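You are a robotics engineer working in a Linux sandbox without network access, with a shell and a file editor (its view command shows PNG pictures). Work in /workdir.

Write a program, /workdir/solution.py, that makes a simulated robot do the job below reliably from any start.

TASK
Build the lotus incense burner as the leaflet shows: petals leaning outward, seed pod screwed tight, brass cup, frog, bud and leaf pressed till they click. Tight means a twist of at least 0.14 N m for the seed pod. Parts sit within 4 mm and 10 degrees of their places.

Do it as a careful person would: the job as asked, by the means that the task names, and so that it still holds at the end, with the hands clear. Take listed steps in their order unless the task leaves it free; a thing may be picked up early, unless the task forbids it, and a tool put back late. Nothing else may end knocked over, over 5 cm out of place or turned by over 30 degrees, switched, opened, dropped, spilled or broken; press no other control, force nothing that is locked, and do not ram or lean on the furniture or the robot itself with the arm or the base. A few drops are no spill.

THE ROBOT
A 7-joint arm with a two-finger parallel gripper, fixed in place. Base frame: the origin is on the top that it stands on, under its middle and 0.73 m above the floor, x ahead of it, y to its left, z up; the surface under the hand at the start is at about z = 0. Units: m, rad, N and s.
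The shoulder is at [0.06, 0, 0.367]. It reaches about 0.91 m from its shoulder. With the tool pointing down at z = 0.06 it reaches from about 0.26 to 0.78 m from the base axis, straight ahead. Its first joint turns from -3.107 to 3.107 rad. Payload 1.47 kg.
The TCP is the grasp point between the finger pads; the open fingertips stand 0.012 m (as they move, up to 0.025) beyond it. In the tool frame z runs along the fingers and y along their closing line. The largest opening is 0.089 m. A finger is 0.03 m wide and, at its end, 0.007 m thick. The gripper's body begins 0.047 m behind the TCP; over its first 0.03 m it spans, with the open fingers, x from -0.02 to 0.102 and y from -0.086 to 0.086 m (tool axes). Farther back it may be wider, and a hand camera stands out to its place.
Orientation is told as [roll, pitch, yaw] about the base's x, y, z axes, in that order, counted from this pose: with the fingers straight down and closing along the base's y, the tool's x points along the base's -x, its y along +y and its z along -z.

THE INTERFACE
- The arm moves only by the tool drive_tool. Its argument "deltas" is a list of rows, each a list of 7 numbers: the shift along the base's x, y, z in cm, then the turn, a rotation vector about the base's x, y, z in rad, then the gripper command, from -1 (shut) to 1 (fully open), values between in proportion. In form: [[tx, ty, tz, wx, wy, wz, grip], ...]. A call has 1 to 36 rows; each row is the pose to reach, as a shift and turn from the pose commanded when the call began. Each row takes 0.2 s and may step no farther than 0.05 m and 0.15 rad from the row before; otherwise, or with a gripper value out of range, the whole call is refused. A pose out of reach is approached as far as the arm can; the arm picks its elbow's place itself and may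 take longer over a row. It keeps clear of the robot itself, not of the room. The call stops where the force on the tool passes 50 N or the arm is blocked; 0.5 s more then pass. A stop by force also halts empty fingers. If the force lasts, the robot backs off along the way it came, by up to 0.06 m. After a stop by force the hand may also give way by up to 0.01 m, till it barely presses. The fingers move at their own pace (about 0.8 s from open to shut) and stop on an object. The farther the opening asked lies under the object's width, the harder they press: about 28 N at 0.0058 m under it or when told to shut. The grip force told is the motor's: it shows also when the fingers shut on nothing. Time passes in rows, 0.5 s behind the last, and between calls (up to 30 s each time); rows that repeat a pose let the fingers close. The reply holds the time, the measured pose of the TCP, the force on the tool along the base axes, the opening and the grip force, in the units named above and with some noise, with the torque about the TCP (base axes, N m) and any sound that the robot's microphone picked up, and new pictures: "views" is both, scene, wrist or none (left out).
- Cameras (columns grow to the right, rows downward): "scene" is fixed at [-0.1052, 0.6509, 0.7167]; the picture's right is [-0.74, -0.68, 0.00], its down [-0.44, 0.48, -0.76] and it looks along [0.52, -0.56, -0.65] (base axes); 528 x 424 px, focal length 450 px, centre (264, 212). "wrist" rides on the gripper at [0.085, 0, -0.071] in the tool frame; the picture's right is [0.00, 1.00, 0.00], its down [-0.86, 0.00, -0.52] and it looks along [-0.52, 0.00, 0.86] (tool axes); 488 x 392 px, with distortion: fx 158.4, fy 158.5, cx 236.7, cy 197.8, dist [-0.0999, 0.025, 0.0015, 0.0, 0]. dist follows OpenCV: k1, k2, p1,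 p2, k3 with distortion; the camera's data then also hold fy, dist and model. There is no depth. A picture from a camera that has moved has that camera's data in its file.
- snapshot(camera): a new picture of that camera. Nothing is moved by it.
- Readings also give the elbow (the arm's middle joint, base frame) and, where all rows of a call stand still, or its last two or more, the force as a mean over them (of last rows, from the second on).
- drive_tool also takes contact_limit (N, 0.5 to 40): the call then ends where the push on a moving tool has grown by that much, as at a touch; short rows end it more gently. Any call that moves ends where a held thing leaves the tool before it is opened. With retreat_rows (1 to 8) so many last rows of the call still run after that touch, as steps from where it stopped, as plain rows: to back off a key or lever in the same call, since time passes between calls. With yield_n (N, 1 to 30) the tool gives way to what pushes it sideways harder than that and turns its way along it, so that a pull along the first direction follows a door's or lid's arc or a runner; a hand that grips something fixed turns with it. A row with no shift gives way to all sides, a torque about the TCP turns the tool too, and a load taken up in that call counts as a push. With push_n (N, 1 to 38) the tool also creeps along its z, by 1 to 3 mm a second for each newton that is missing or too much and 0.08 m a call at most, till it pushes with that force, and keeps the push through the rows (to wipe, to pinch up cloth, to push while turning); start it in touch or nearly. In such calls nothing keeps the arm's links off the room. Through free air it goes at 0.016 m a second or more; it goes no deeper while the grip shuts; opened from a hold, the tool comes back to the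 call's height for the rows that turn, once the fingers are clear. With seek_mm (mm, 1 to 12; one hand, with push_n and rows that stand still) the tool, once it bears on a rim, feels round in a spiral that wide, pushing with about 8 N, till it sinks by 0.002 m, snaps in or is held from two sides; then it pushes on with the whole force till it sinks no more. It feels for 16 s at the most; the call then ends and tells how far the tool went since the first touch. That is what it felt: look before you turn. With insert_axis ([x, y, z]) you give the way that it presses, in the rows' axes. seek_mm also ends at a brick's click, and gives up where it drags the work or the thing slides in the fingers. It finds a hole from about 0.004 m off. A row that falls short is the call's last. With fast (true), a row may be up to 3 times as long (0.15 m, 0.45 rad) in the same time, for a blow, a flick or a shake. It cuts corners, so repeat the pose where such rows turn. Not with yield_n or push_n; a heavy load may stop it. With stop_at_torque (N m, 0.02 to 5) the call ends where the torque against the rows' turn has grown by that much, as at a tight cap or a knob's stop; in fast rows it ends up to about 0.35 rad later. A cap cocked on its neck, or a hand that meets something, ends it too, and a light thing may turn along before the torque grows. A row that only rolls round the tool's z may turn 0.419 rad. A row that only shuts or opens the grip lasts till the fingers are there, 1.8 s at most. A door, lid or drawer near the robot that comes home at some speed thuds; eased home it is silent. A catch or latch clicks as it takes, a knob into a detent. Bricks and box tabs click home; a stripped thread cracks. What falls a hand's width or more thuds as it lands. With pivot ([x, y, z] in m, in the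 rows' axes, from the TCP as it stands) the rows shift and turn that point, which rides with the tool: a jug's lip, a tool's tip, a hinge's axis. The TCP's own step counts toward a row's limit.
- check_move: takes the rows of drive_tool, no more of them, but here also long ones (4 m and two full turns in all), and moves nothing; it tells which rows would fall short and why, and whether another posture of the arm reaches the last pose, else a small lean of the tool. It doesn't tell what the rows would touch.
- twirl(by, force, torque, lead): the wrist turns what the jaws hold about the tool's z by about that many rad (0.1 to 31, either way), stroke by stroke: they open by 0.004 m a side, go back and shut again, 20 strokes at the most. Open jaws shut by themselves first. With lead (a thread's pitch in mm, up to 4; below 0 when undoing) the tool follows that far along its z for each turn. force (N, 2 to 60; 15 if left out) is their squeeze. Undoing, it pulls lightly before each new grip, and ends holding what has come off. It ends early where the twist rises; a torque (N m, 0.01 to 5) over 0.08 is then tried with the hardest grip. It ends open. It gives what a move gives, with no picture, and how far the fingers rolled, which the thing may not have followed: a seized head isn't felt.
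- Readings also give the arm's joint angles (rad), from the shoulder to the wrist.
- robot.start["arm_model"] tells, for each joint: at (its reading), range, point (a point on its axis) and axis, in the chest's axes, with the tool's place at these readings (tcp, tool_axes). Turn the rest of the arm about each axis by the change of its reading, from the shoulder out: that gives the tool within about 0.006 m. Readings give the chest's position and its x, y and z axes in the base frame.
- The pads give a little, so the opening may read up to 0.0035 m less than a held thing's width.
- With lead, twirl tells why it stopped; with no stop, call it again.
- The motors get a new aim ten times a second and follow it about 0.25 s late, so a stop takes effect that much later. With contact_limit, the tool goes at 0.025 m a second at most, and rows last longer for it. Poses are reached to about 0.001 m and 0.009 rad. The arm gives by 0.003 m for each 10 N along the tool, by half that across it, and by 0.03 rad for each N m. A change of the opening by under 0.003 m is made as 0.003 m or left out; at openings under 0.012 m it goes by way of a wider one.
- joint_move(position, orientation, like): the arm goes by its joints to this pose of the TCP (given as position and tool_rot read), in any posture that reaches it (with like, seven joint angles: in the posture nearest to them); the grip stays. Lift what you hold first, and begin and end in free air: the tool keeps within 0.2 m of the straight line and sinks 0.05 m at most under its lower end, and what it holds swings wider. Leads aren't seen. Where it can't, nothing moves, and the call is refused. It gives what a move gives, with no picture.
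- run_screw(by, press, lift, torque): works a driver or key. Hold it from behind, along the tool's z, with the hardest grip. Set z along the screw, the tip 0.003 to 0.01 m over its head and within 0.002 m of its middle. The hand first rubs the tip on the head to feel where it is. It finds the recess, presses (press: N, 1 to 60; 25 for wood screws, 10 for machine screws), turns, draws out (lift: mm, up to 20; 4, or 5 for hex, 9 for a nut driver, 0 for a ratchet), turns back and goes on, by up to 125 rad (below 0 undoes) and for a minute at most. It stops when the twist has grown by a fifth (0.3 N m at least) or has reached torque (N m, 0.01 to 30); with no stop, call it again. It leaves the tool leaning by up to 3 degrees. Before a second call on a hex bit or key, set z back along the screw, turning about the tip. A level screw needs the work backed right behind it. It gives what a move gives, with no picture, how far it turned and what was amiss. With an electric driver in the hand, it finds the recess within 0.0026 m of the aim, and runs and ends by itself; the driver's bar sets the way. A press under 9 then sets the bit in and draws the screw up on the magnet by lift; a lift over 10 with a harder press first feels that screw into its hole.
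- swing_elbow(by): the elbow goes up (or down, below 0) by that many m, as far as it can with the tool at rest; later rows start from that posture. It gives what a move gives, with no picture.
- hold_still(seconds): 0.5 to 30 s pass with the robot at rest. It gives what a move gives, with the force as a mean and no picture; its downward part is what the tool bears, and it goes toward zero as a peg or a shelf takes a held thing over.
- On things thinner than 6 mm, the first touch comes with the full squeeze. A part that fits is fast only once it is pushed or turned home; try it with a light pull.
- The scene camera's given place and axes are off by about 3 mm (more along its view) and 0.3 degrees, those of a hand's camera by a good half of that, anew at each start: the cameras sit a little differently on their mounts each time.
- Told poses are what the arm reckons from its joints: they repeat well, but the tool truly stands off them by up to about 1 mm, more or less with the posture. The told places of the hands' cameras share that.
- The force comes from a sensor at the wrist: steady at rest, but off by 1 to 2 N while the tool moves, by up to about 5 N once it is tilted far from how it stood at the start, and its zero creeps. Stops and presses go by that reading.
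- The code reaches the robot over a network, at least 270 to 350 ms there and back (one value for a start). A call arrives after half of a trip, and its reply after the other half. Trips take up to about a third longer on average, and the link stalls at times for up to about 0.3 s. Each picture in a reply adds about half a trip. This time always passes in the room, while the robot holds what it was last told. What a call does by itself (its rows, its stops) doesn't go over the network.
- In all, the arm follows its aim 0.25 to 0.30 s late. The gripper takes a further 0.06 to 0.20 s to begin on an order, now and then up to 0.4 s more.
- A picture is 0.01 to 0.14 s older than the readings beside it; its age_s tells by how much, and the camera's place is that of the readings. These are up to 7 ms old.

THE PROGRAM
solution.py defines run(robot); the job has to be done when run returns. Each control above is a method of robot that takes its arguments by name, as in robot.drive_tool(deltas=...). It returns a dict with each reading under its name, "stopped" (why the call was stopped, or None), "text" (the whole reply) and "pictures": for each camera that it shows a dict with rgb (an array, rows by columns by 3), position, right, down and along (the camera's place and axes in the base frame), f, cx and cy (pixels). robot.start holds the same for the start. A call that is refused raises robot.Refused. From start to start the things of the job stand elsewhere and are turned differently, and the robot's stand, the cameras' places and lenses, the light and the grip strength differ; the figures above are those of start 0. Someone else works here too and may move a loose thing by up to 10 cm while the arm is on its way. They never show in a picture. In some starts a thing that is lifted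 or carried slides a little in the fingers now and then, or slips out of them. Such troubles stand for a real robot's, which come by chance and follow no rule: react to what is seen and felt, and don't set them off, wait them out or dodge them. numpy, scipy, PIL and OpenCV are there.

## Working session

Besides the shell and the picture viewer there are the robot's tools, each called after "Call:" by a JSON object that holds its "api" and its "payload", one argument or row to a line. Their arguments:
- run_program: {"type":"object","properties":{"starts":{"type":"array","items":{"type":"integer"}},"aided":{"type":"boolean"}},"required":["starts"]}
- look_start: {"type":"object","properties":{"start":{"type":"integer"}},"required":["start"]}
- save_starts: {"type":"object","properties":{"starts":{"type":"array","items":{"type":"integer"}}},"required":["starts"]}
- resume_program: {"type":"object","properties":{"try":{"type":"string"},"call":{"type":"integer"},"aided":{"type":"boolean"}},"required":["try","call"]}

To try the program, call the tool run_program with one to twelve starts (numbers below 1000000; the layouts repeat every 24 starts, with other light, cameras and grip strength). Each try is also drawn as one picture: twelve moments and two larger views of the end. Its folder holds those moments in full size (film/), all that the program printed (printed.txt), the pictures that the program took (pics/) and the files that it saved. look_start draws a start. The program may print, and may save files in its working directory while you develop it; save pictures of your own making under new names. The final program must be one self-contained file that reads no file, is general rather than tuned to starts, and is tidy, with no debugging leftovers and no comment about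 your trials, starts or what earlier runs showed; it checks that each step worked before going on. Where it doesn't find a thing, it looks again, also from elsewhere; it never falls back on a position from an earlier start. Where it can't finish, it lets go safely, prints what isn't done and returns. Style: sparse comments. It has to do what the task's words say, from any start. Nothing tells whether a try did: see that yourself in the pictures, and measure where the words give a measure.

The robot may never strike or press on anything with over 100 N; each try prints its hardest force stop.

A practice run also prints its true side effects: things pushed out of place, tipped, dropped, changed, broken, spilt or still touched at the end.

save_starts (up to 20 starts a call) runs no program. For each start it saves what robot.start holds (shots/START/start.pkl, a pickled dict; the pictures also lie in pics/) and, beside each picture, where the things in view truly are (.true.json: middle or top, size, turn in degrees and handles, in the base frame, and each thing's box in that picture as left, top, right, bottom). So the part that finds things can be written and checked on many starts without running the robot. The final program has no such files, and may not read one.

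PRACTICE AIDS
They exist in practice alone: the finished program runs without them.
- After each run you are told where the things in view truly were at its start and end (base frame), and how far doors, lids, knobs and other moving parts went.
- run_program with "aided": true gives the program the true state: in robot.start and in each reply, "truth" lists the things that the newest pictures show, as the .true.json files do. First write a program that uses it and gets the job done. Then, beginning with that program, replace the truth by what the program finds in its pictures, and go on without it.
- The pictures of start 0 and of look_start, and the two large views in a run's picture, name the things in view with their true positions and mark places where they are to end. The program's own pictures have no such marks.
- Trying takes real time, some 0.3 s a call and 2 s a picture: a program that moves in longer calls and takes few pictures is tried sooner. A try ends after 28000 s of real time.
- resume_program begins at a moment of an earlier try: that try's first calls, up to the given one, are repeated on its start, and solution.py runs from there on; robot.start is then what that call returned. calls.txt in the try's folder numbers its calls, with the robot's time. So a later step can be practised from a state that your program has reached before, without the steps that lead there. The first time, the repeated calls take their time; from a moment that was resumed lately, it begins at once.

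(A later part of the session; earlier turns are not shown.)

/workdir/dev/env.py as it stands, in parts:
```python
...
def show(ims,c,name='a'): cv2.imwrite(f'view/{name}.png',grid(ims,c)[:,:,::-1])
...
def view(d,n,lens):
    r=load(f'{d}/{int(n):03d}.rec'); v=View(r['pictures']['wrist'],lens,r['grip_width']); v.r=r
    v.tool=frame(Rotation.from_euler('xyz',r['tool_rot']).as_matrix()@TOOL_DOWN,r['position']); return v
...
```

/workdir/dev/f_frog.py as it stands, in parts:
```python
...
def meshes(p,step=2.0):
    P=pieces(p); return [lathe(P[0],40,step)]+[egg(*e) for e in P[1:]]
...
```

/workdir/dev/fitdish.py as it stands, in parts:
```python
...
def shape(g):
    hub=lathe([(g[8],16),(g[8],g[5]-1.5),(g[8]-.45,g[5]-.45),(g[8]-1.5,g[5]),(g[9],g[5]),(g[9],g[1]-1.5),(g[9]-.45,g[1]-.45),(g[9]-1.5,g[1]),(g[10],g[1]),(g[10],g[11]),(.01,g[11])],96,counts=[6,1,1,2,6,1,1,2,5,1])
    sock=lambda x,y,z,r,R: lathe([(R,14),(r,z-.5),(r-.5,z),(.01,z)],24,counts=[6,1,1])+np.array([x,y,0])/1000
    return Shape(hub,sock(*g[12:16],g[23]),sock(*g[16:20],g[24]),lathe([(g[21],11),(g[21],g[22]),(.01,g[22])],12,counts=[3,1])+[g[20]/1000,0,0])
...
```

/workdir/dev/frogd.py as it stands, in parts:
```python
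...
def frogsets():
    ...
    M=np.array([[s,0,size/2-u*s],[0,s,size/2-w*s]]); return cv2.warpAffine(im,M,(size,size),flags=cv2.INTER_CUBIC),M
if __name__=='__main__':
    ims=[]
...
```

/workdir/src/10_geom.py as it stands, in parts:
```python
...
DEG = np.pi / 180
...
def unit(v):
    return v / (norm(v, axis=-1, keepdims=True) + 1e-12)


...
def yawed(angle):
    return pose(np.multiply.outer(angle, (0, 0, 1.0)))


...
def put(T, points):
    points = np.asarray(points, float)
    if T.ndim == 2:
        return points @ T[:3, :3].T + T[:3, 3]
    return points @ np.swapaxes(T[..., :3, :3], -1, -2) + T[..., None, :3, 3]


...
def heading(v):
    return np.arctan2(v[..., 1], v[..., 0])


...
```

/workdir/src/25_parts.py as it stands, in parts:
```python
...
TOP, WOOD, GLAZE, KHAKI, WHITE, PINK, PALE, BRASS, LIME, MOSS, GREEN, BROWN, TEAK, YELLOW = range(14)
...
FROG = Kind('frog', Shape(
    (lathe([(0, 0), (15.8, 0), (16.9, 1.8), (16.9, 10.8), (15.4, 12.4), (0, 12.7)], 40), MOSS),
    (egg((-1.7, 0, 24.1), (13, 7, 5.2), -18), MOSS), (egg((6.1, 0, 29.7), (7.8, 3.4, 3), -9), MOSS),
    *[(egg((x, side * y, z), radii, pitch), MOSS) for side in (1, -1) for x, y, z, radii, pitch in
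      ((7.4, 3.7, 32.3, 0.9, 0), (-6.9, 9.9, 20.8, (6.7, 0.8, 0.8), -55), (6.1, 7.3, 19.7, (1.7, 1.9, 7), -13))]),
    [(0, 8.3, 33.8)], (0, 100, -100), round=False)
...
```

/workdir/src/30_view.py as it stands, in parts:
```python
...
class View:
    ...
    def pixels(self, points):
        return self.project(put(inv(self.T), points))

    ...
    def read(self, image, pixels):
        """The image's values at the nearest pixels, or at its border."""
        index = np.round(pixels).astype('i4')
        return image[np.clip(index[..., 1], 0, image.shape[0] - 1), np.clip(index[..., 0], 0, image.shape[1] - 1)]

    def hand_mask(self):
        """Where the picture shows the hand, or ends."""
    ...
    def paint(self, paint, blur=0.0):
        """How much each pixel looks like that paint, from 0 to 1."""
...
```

View /workdir/view/a.png

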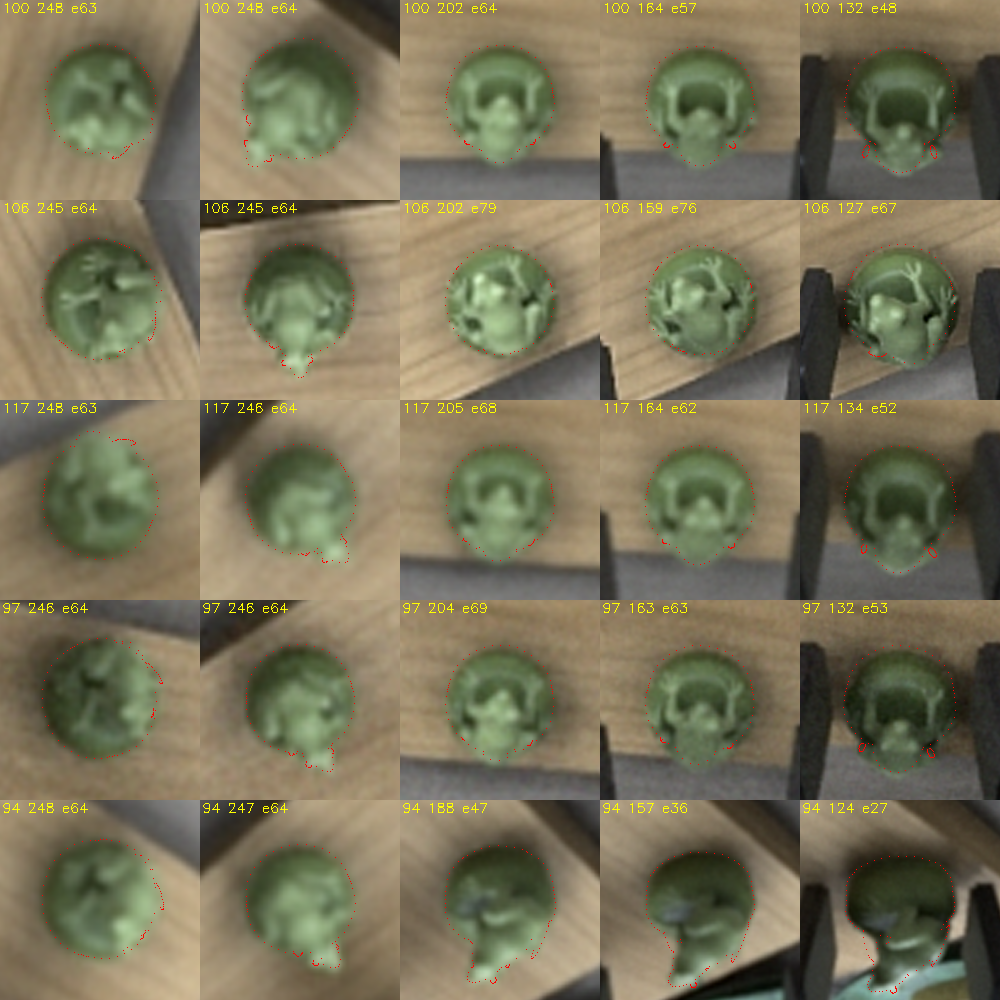

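```bash
cd /workdir && export OMP_NUM_THREADS=1; sed -n 76,118p src/20_shapes.py; sed -n 207,217p src/30_view.py; cat > dev/frogy.py <<'EOF'
exec(open('dev/frogd.py').read().replace("__name__=='__main__'","0"))
YAWS=np.arange(0,360,3)*DEG
def scan(T,view,Z=4,soft=0.8):
    at=put(T,FROG.heart); c=view.pixels(at); r=int(0.03*view.focal[0]/norm(view.T[:3,3]-at))+2
    grid=c+(np.stack(np.meshgrid(*[np.arange(2*r*Z)]*2),-1)/Z-r)
    def sample(im): return cv2.remap(im.astype('f4'),grid.astype('f4'),None,cv2.INTER_LINEAR)
    def draw(meshes,T):
        m=np.zeros(grid.shape[:2],'u1')
        for mesh in meshes: cv2.fillConvexPoly(m,cv2.convexHull(np.round((view.pixels(put(T,mesh.reshape(-1,3)))-grid[0,0])*Z).astype('i4')),1)
        return cv2.GaussianBlur(m.astype('f4'),(0,0),soft*Z)
    seen=sample(view.paint(MOSS)); w=(draw(FROG.shape.meshes[:1],T)<.1)*(sample(view.hand_mask())<.1)
    return np.array([(w*(draw(FROG.shape.meshes[1:],T@yawed(a))-seen)**2).sum() for a in YAWS])/Z**2,seen*w
def err(c): return round((YAWS[c.argmin()]/DEG+180)%360-180)
def margin(c): far=np.abs((YAWS-YAWS[c.argmin()]+np.pi)%(2*np.pi)-np.pi)>30*DEG; return c[far].min()-c.min()
if __name__=='__main__':
  ims=[]
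  for d,n,W,p,T in list(frogsets()):
    V=[view(d,i,W.lens) for i in range(n-2,n+3)]; S=[scan(T,v) for v in V]; C=[s[0] for s in S]
    ims+= [cv2.resize(np.dstack([s[1]*255]*3).astype('u1'),(70,70)) for s in S]
    az=[round(heading(put(inv(T),v.T[:3,3]))/DEG) for v in V]; el=round(np.degrees(np.arcsin(unit(V[3].T[:3,3]-T[:3,3])[2])))
    print(d[5:],'az',az[:3],el,'two',err(C[0]+C[1]),f'{margin(C[0]+C[1]):.1f}','four',err(sum(C[:4])),f'{margin(sum(C[:4])):.1f}','each',[err(c) for c in C],flush=True)
  show(ims,20)
EOF
timeout 550 python dev/frogy.py
```

```text
            self.spots[:70, 7][(self.spots[:70, 2] > low * MM) & (self.spots[:70, 2] < high * MM)] = paint
            self.paints.append(paint)
        self.points = thinned(np.vstack([mesh.reshape(-1, 3) for mesh in self.meshes]), 1.5 * MM)
        self.centre = (self.points.min(0) + self.points.max(0)) / 2
        self.hull = self.points[ConvexHull(self.points).vertices]
        self.size = norm(self.points - self.centre, axis=1).max()
        self.marks = np.zeros((0, 2, 3)) if marks is None else np.array(marks)

    def draw(self, view, T, mask, corner=0, zoom=1):
        for mesh in self.meshes:
            rings = np.round((view.pixels(put(T, mesh)) - corner) * zoom * 16).astype('i4')
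            for i in range(len(rings) - 1):
                cv2.fillConvexPoly(mask, cv2.convexHull(rings[i:i + 2].reshape(-1, 2)), 1, shift=4)
        return mask

    def outline(self, view, T):
        """Points on the visible edges, their outward directions in the picture and their weights."""
        eye = put(inv(T), view.T[:3, 3])
        rays = unit(self.middle - eye)
        left, right = (self.left * rays).sum(1), (self.right * rays).sum(1)
        i = np.flatnonzero((left * right < 0) & (self.middle[:, 2] > self.lowest))
        outward = unit(np.abs(right[i, None]) * self.left[i] + np.abs(left[i, None]) * self.right[i])
        along = unit(np.cross(rays[i], outward))
        length = np.abs((self.span[i] * along).sum(1))
        marks = self.marks[unit(eye - self.marks[:, 0])[:, 2] > 0.45]
        points, outward = np.vstack([self.middle[i], marks[:, 0]]), np.vstack([outward, marks[:, 1]])
        along, length = np.vstack([along, np.cross(UP, marks[:, 1])]), np.r_[length, np.full(len(marks), 3 * MM)]
        at, ahead, out = (view.pixels(put(T, points + 1e-4 * d)) for d in (0, along, outward))
        weight = length * norm(ahead - at, axis=1) * 1e4
        normal = unit((ahead - at)[:, ::-1] * (1, -1))
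        normal *= np.sign((normal * (out - at)).sum(1))[:, None]
        keep = (weight > 0.1) & view.inside(at, 5)
        if keep.any():
            corner = at[keep].min(0) - 4
            size = ((at[keep].max(0) + 4 - corner) * 3).astype(int)
            mask = self.draw(view, T, np.zeros(size[::-1], 'u1'), corner, 3)
            beyond = np.clip(np.round((at + normal - corner) * 3).astype(int), 0, size - 1)
            keep[:len(i)] &= mask[beyond[:len(i), 1], beyond[:len(i), 0]] == 0
        return points[keep], normal[keep], np.minimum(weight[keep], 2.5) / 2


def cover_masks(view, covers, centre, size):
    """Per pixel the distance from which on something is hidden by the covers."""
    depth, eye = np.full(view.rgb.shape[:2], 9.0, 'f4'), view.T[:3, 3]
    for shape, T in covers:
        middle = put(T, shape.centre)
        if norm(np.cross(middle - eye, unit(centre - eye))) < shape.size + size:
            mask = cv2.dilate(shape.draw(view, T, np.zeros(depth.shape, 'u1')), np.ones((5, 5), 'u1')) > 0
            depth[mask] = np.minimum(depth[mask], norm(middle - eye) - 0.3 * shape.size)
    return depth


030_start73 az [-64, 116, 176] 60 two 9 2.6 four 0 37.3 each [6, 9, 0, 0, 0]
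030_start74 az [-88, 134, 1] 65 two 0 6.5 four 6 18.3 each [-12, 3, -174, 36, 51]
030_start75 az [-70, 148, 176] 60 two 3 7.8 four -3 49.8 each [9, 3, 0, -3, 0]
030_start76 az [-54, 161, 7] 58 two 3 3.3 four -3 12.0 each [27, 3, -12, -51, 57]
030_start77 az [-60, 166, 11] 63 two 0 7.7 four 3 18.5 each [0, 0, 9, 6, 57]
031_start78 az [-58, 140, 174] 79 two 6 4.9 four 3 13.0 each [18, 6, 3, 0, 3]
031_start81 az [-70, 151, -124] 54 two 3 5.9 four 3 32.2 each [3, 3, 3, 6, 6]
031_start83 az [-66, 151, 172] 74 two 3 7.6 four 3 21.0 each [9, 3, 3, 3, 3]
031_start84 az [-76, 144, -2] 63 two 3 7.0 four 6 19.4 each [0, 3, 3, 15, 45]
031_start86 az [-69, 152, -3] 44 two 0 8.7 four 6 3.2 each [9, 3, 54, 45, 3]
031_start87 az [-59, 160, 3] 62 two 0 7.8 four 0 16.8 each [18, -3, 3, 21, 51]
036_start103 az [-40, 161, 3] 63 two 0 5.9 four -3 8.1 each [3, 0, -174, 27, 51]
036_start104 az [-23, 155, 2] 65 two 3 5.5 four 0 23.0 each [-3, 3, 171, -6, -48]
036_start105 az [-69, 151, 177] 60 two 0 11.6 four 3 52.2 each [0, 0, 0, 3, 3]
036_start109 az [-69, 151, -3] 63 two 0 5.5 four 0 14.1 each [0, 0, -171, 9, 45]
036_start88 az [-19, 160, 153] 63 two -3 8.5 four -6 43.5 each [-3, -3, -6, -6, -6]
036_start89 az [-59, 162, -1] 63 two -3 8.4 four -3 15.8 each [9, -3, -174, -3, 45]
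036_start91 az [-62, 157, 0] 62 two 6 5.5 four 6 16.9 each [-138, 3, 0, 9, 48]
036_start94 az [-68, 152, 3] 63 two 6 6.7 four 6 23.4 each [9, 3, -3, 6, 51]
036_start95 az [-25, 160, 3] 63 two 0 8.3 four 0 19.7 each [0, 0, 0, 6, 54]
038_start100 az [-54, 167, 0] 59 two 0 7.0 four 3 17.4 each [9, 0, -6, 3, 48]
038_start101 az [-40, 160, 24] 65 two 0 7.8 four 0 19.5 each [3, -3, -3, 0, -9]
038_start102 az [-40, 142, 25] 72 two 3 6.8 four 3 10.9 each [-3, 3, -42, -51, 3]
038_start106 az [-60, 159, -34] 77 two -3 5.9 four -3 6.1 each [0, -3, 21, 0, 3]
038_start114 az [-22, 161, -124] 62 two 3 10.8 four 0 31.9 each [-6, 3, -3, 0, 0]
038_start116 az [-64, 155, 0] 59 two 3 7.5 four 3 17.0 each [12, 3, -3, 15, -51]
038_start117 az [-44, 158, 5] 63 two 0 6.3 four -3 16.5 each [3, 0, -3, -18, -42]
038_start129 az [-71, 152, -173] 60 two 6 3.8 four 0 39.6 each [3, 6, 3, 0, 3]
038_start96 az [-74, 147, -19] 61 two 0 4.8 four 0 21.8 each [0, 0, -177, 0, 9]
038_start97 az [-64, 155, 2] 64 two 0 5.3 four -6 12.0 each [6, 0, 177, -18, 48]
038_start99 az [-69, 152, -173] 60 two -3 4.3 four 0 50.7 each [0, -3, 0, 0, -3]
040_start129 az [-69, 150, -139] 40 two 3 5.9 four 9 30.5 each [3, 3, 6, 9, -156]
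040_start94 az [-68, 151, -129] 38 two -6 10.5 four 0 46.1 each [9, -6, 3, 6, -144]
040_start96 az [-72, 146, 85] 67 two -3 5.9 four 3 16.0 each [-3, -3, 0, 3, -3]
```

```bash
cd /workdir; ls src dev; wc -l src/*.py
```

```text
## context 10
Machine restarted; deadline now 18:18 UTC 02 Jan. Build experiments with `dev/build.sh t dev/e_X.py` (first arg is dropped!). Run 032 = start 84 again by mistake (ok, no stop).
84's 143 N: wrist hit the wall in a long joint_move that left the joint-linear path by 0.22 rad (planned room 38 mm).
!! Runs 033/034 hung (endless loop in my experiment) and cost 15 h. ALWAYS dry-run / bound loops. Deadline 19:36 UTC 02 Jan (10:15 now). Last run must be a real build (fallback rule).
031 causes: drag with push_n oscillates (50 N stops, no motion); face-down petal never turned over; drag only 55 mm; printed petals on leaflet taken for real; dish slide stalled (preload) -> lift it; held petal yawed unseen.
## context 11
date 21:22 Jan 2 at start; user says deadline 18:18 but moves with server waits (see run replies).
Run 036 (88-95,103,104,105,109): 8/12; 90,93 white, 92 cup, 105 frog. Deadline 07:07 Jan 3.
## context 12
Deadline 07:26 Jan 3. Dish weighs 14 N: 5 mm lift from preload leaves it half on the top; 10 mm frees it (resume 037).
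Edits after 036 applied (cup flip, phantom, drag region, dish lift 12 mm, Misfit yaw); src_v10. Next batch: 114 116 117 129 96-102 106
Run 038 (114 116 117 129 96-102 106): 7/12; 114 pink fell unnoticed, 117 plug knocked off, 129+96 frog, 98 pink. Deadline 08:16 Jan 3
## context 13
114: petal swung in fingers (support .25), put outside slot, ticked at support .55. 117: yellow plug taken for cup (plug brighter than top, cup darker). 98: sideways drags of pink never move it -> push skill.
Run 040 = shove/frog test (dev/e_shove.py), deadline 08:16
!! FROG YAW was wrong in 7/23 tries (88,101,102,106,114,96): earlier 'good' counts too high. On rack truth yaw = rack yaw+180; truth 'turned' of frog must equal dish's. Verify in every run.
dev:
allq.npy
base.py
build.sh
cals.pkl
cam.py
colours.pkl
dbg.py
dragq.py
e_close.py
e_collect.py
e_frog.py
e_jump.py
e_late.py
e_peck.py
e_screw.py
e_shove.py
env.py
f_frog.py
f_petal.py
f_round.py
f_round2.py
fit.py
fitdish.py
fitmodels.py
fitpetal.py
frog.cal
frogd.py
frogdata.py
frogq.py
frogv.py
frogy.py
grips.py
ins.py
l.sh
lay.py
lint.py
lowq.py
mid.py
near.py
obs.py
pecks.py
petal2_p.cal
petal2_w.cal
petal3_p.cal
petal3_w.cal
petal4_w.cal
petal_p.cal
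petal_w.cal
pics.py
seatq.py
selfq.py
sheet.py
sol_031.py
src_v1
src_v10
src_v2
src_v3
src_v4
src_v5
src_v6
src_v7
src_v8
src_v9
sub.py
t81.py
t84.py
t_bias.py
t_cal.py
t_chain.py
t_clut.py
t_col.py
t_cup.py
t_ends.py
t_find.py
t_fix.py
t_frog.py
t_frog2.py
t_held.py
t_lay.py
t_mem.py
t_misfit2.py
t_misfit3.py
t_plan.py
t_review.py
t_review2.py
t_route.py
t_shove.py
t_survey.py
t_turn.py
t_w.py
t_yaw.py
t_yel.py
trace.py
track.py
why.py
zoom.py

src:
10_geom.py
20_shapes.py
25_parts.py
30_view.py
40_chain.py
50_hand.py
60_world.py
65_clutter.py
70_plan.py
75_scout.py
80_skills.py
90_run.py
   101 src/10_geom.py
   116 src/20_shapes.py
   110 src/25_parts.py
   311 src/30_view.py
    84 src/40_chain.py
   301 src/50_hand.py
   299 src/60_world.py
    63 src/65_clutter.py
   349 src/70_plan.py
   168 src/75_scout.py
   370 src/80_skills.py
   209 src/90_run.py
  2481 total
```

```bash
cd /workdir; cat dev/frogy.py; cat dev/frogd.py; cat dev/env.py; cat dev/build.sh
```

```text
exec(open('dev/frogd.py').read().replace("__name__=='__main__'","0"))
YAWS=np.arange(0,360,3)*DEG
def scan(T,view,Z=4,soft=0.8):
    at=put(T,FROG.heart); c=view.pixels(at); r=int(0.03*view.focal[0]/norm(view.T[:3,3]-at))+2
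    grid=c+(np.stack(np.meshgrid(*[np.arange(2*r*Z)]*2),-1)/Z-r)
    def sample(im): return cv2.remap(im.astype('f4'),grid.astype('f4'),None,cv2.INTER_LINEAR)
    def draw(meshes,T):
        m=np.zeros(grid.shape[:2],'u1')
        for mesh in meshes: cv2.fillConvexPoly(m,cv2.convexHull(np.round((view.pixels(put(T,mesh.reshape(-1,3)))-grid[0,0])*Z).astype('i4')),1)
        return cv2.GaussianBlur(m.astype('f4'),(0,0),soft*Z)
    seen=sample(view.paint(MOSS)); w=(draw(FROG.shape.meshes[:1],T)<.1)*(sample(view.hand_mask())<.1)
    return np.array([(w*(draw(FROG.shape.meshes[1:],T@yawed(a))-seen)**2).sum() for a in YAWS])/Z**2,seen*w
def err(c): return round((YAWS[c.argmin()]/DEG+180)%360-180)
def margin(c): far=np.abs((YAWS-YAWS[c.argmin()]+np.pi)%(2*np.pi)-np.pi)>30*DEG; return c[far].min()-c.min()
if __name__=='__main__':
  ims=[]
  for d,n,W,p,T in list(frogsets()):
    V=[view(d,i,W.lens) for i in range(n-2,n+3)]; S=[scan(T,v) for v in V]; C=[s[0] for s in S]
    ims+= [cv2.resize(np.dstack([s[1]*255]*3).astype('u1'),(70,70)) for s in S]
    az=[round(heading(put(inv(T),v.T[:3,3]))/DEG) for v in V]; el=round(np.degrees(np.arcsin(unit(V[3].T[:3,3]-T[:3,3])[2])))
    print(d[5:],'az',az[:3],el,'two',err(C[0]+C[1]),f'{margin(C[0]+C[1]):.1f}','four',err(sum(C[:4])),f'{margin(sum(C[:4])):.1f}','each',[err(c) for c in C],flush=True)
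  show(ims,20)
exec(open('dev/env.py').read())
import re
def frogsets():
    for d in sorted(glob.glob('runs/03[0168]_start*')+glob.glob('runs/040_start*')):
        if not os.path.exists(d+'/log.txt'): continue
        L=[l for l in open(d+'/log.txt') if re.match(r'#\d+ c\d+ t\d+ frog',l)]
        if not L: continue
        n=int(L[0][1:].split()[0]); W,K=state(d,f'{n:03d}'); p=[p for p in W.parts if p.kind is FROG][0]
        rack=[r for r in W.racks if r.shape is WHITE_RACK][0]; rel=inv(rack.T)@p.T
        if abs(rel[2,3]-.02)>.004 or norm(rel[:2,3]-(.08,-.055))>.012: continue
        yield d,n,W,p,shift(p.T[:3,3]*LEVEL+(0,0,.02))@yawed(heading(rack.T[:3,0])+np.pi)
def crop(v,at,k,size=150):
    im=np.clip(v.rgb*(135/v.lens.light),0,255).astype('u1'); u,w=v.pixels(at[None])[0]; s=size/2/k
    M=np.array([[s,0,size/2-u*s],[0,s,size/2-w*s]]); return cv2.warpAffine(im,M,(size,size),flags=cv2.INTER_CUBIC),M
if __name__=='__main__':
    ims=[]
    for d,n,W,p,T in list(frogsets())[-14::3]:
        for i in range(n-2,n+3):
            v=view(d,i,W.lens); at=put(T,FROG.heart); k=.032*158/norm(v.T[:3,3]-at); im,M=crop(v,at,k,200)
            pts=FROG.shape.outline(v,T)[0]
            for q in v.pixels(put(T,pts))*M[0,0]+M[:,2]: im[int(np.clip(q[1],0,199)),int(np.clip(q[0],0,199))]=(255,0,0)
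            cv2.putText(im,f'{d[14:]} {norm(v.T[:3,3]-at)*1000:.0f} e{np.degrees(np.arcsin(unit(v.T[:3,3]-at)[2])):.0f}',(2,12),0,.45,(255,255,0),1); ims.append(im)
    show(ims,5)
import glob,os,sys
os.chdir('/workdir')
exec(compile(''.join(open(f).read() for f in sorted(glob.glob('src/*.py')))+open('dev/dbg.py').read(),'src','exec'))
def grid(ims,c):
    ims=list(ims)
    while len(ims)%c: ims.append(np.zeros_like(ims[0]))
    return np.vstack([np.hstack(ims[i:i+c]) for i in range(0,len(ims),c)])
def show(ims,c,name='a'): cv2.imwrite(f'view/{name}.png',grid(ims,c)[:,:,::-1])
RUNS=sorted(glob.glob('runs/01[23]_start*'))
def dataset(d):
    lens=Lens(); recs=[load(f) for f in sorted(glob.glob(d+'/[0-9]*.rec'))]
    V=[View(r['pictures']['wrist'],lens,r['grip_width']) for r in recs]
    sv=[v for v,r in zip(V,recs) if 'target' not in r]; lens.light=table_colour(sv)
    near={}
    for v,r in zip(V,recs):
        if 'target' in r: near.setdefault((r['target']['name'],tuple(r['target']['centre'])),(r['target'],[]))[1].append(v)
    return lens,sv,list(near.values()),pickle.load(open(d+'/truth.pkl','rb'))
def truth_poses(t):
    K=KINDS[t['name']]; c=np.array(t['centre']); S=K.shape
    if 'petal' in t['name']: Rs=[yawed(t['yaw']*DEG)@pitched(t['tilt']*DEG)] if t['tilt']<100 else [yawed((t['yaw']+a)*DEG)@pitched(-t['tilt']*DEG) for a in range(0,360,10)]
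    elif K is FROG: Rs=[yawed((t['yaw']-90)*DEG)]
    else: Rs=[yawed(a*DEG)@pitched(t['tilt']*DEG) for a in (range(0,360,10) if t['tilt']>10 else [0])]
    return K,[shift(c)@R@shift(-S.centre) for R in Rs]
BYNAME={K.name:K for K in KINDS.values()}
def heightmap(W,pts,k=400):
    im=np.zeros((int(.9*k),int(1.5*k),3),'u1'); F=inv(shift(W.dish.T[:3,3])@yawed(heading(W.wall[:3,0])))
    def px(p): q=put(F,p); return np.c_[(.75-q[:,1])*k,(.45-q[:,0])*k].astype(int)
    pts=pts[np.argsort(pts[:,2])]
    cols=cv2.applyColorMap(np.clip(pts[:,2:]/.17*255,0,255).astype('u1'),cv2.COLORMAP_JET)[:,0,::-1]
    for p,c in zip(px(pts),cols): cv2.circle(im,tuple(map(int,p)),2,tuple(map(int,c)),-1)
    for sh,T in W.covers()+[(f.shape,f.T) for f in [W.dish,*W.racks]]+[(LEAFLET,W.leaflet),(PLATE,np.eye(4))]:
        cv2.polylines(im,[cv2.convexHull(px(put(T,sh.hull)).astype('i4'))],True,(255,255,255))
    cv2.circle(im,tuple(map(int,px(W.chain.foot[None])[0])),int(.066*k),(255,0,255))
    return im
def state(d,tag='survey'):
    s=pickle.load(open(f'{d}/{tag}.state','rb')); lens=Lens(); lens.light,lens.correction=s['light'],s['corr']
    W=World(Chain(load(d+'/start.rec')),lens); W.dish=Fixture(DISH,HUB,s['dish']); W.leaflet,W.wall=s['leaflet'],s['wall']; lens.board=W.leaflet@pitched(28.5*DEG)
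    W.racks=[Fixture(*[PINK_RACK if p else WHITE_RACK]*2,T) for p,T in s['racks']]
    for n,T,seat in s['parts']:
        p=Part(BYNAME[n],T,.8,.8); W.parts.append(p)
        if seat is not False: p.site=Site(W.dish,seat,0)
    W.haunts=s.get('haunts') or [p.heart for p in W.parts if p.kind is not CUP]
    K=Clutter(W); K.points=s['clutter'].astype(float); W.q=s['q']
    return W,K
def view(d,n,lens):
    r=load(f'{d}/{int(n):03d}.rec'); v=View(r['pictures']['wrist'],lens,r['grip_width']); v.r=r
    v.tool=frame(Rotation.from_euler('xyz',r['tool_rot']).as_matrix()@TOOL_DOWN,r['position']); return v
def surveyed(d):
    """World, survey views and true hearts of any run with a survey"""
    if os.path.exists(d+'/survey.state'):
        W,K=state(d); n=int(sorted(glob.glob(d+'/[0-9]*.state')+['z/015.x'])[0].split('/')[-1][:3])-2
        return W,[view(d,i,W.lens) for i in range(n)],{p.kind:p.heart for p in W.parts[::-1]}
    lens,V,near,truth=dataset(d); w=pickle.load(open(d+'/world.pkl','rb')); lens.correction=w[4]
    W=World(Chain(load(d+'/start.rec')),lens); W.dish=Fixture(DISH,HUB,w[0]); W.leaflet,W.wall=w[2],w[3]; lens.board=W.leaflet@pitched(28.5*DEG)
    W.racks=[Fixture(*[PINK_RACK if put(inv(W.leaflet),T[:3,3])[1]<0 else WHITE_RACK]*2,T) for T in w[1]]
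    W.parts=[Part(BYNAME[x[0]],x[1],.8,.8) for x in w[5]]
    W.haunts=[p.heart for p in W.parts if p.kind is not CUP]
    return W,V,{KINDS[t['name']]:np.array(t['centre']) for t in truth if t['name'] in KINDS}
#!/bin/bash
# no arg: final program; "t": traced program; other args: traced + tails
cd /workdir
if [ -z "$1" ]; then cat src/*.py > solution.py; else shift; cat src/*.py dev/dbg.py dev/trace.py "$@" > solution.py; fi
python -m py_compile solution.py && rm -rf __pycache__
```

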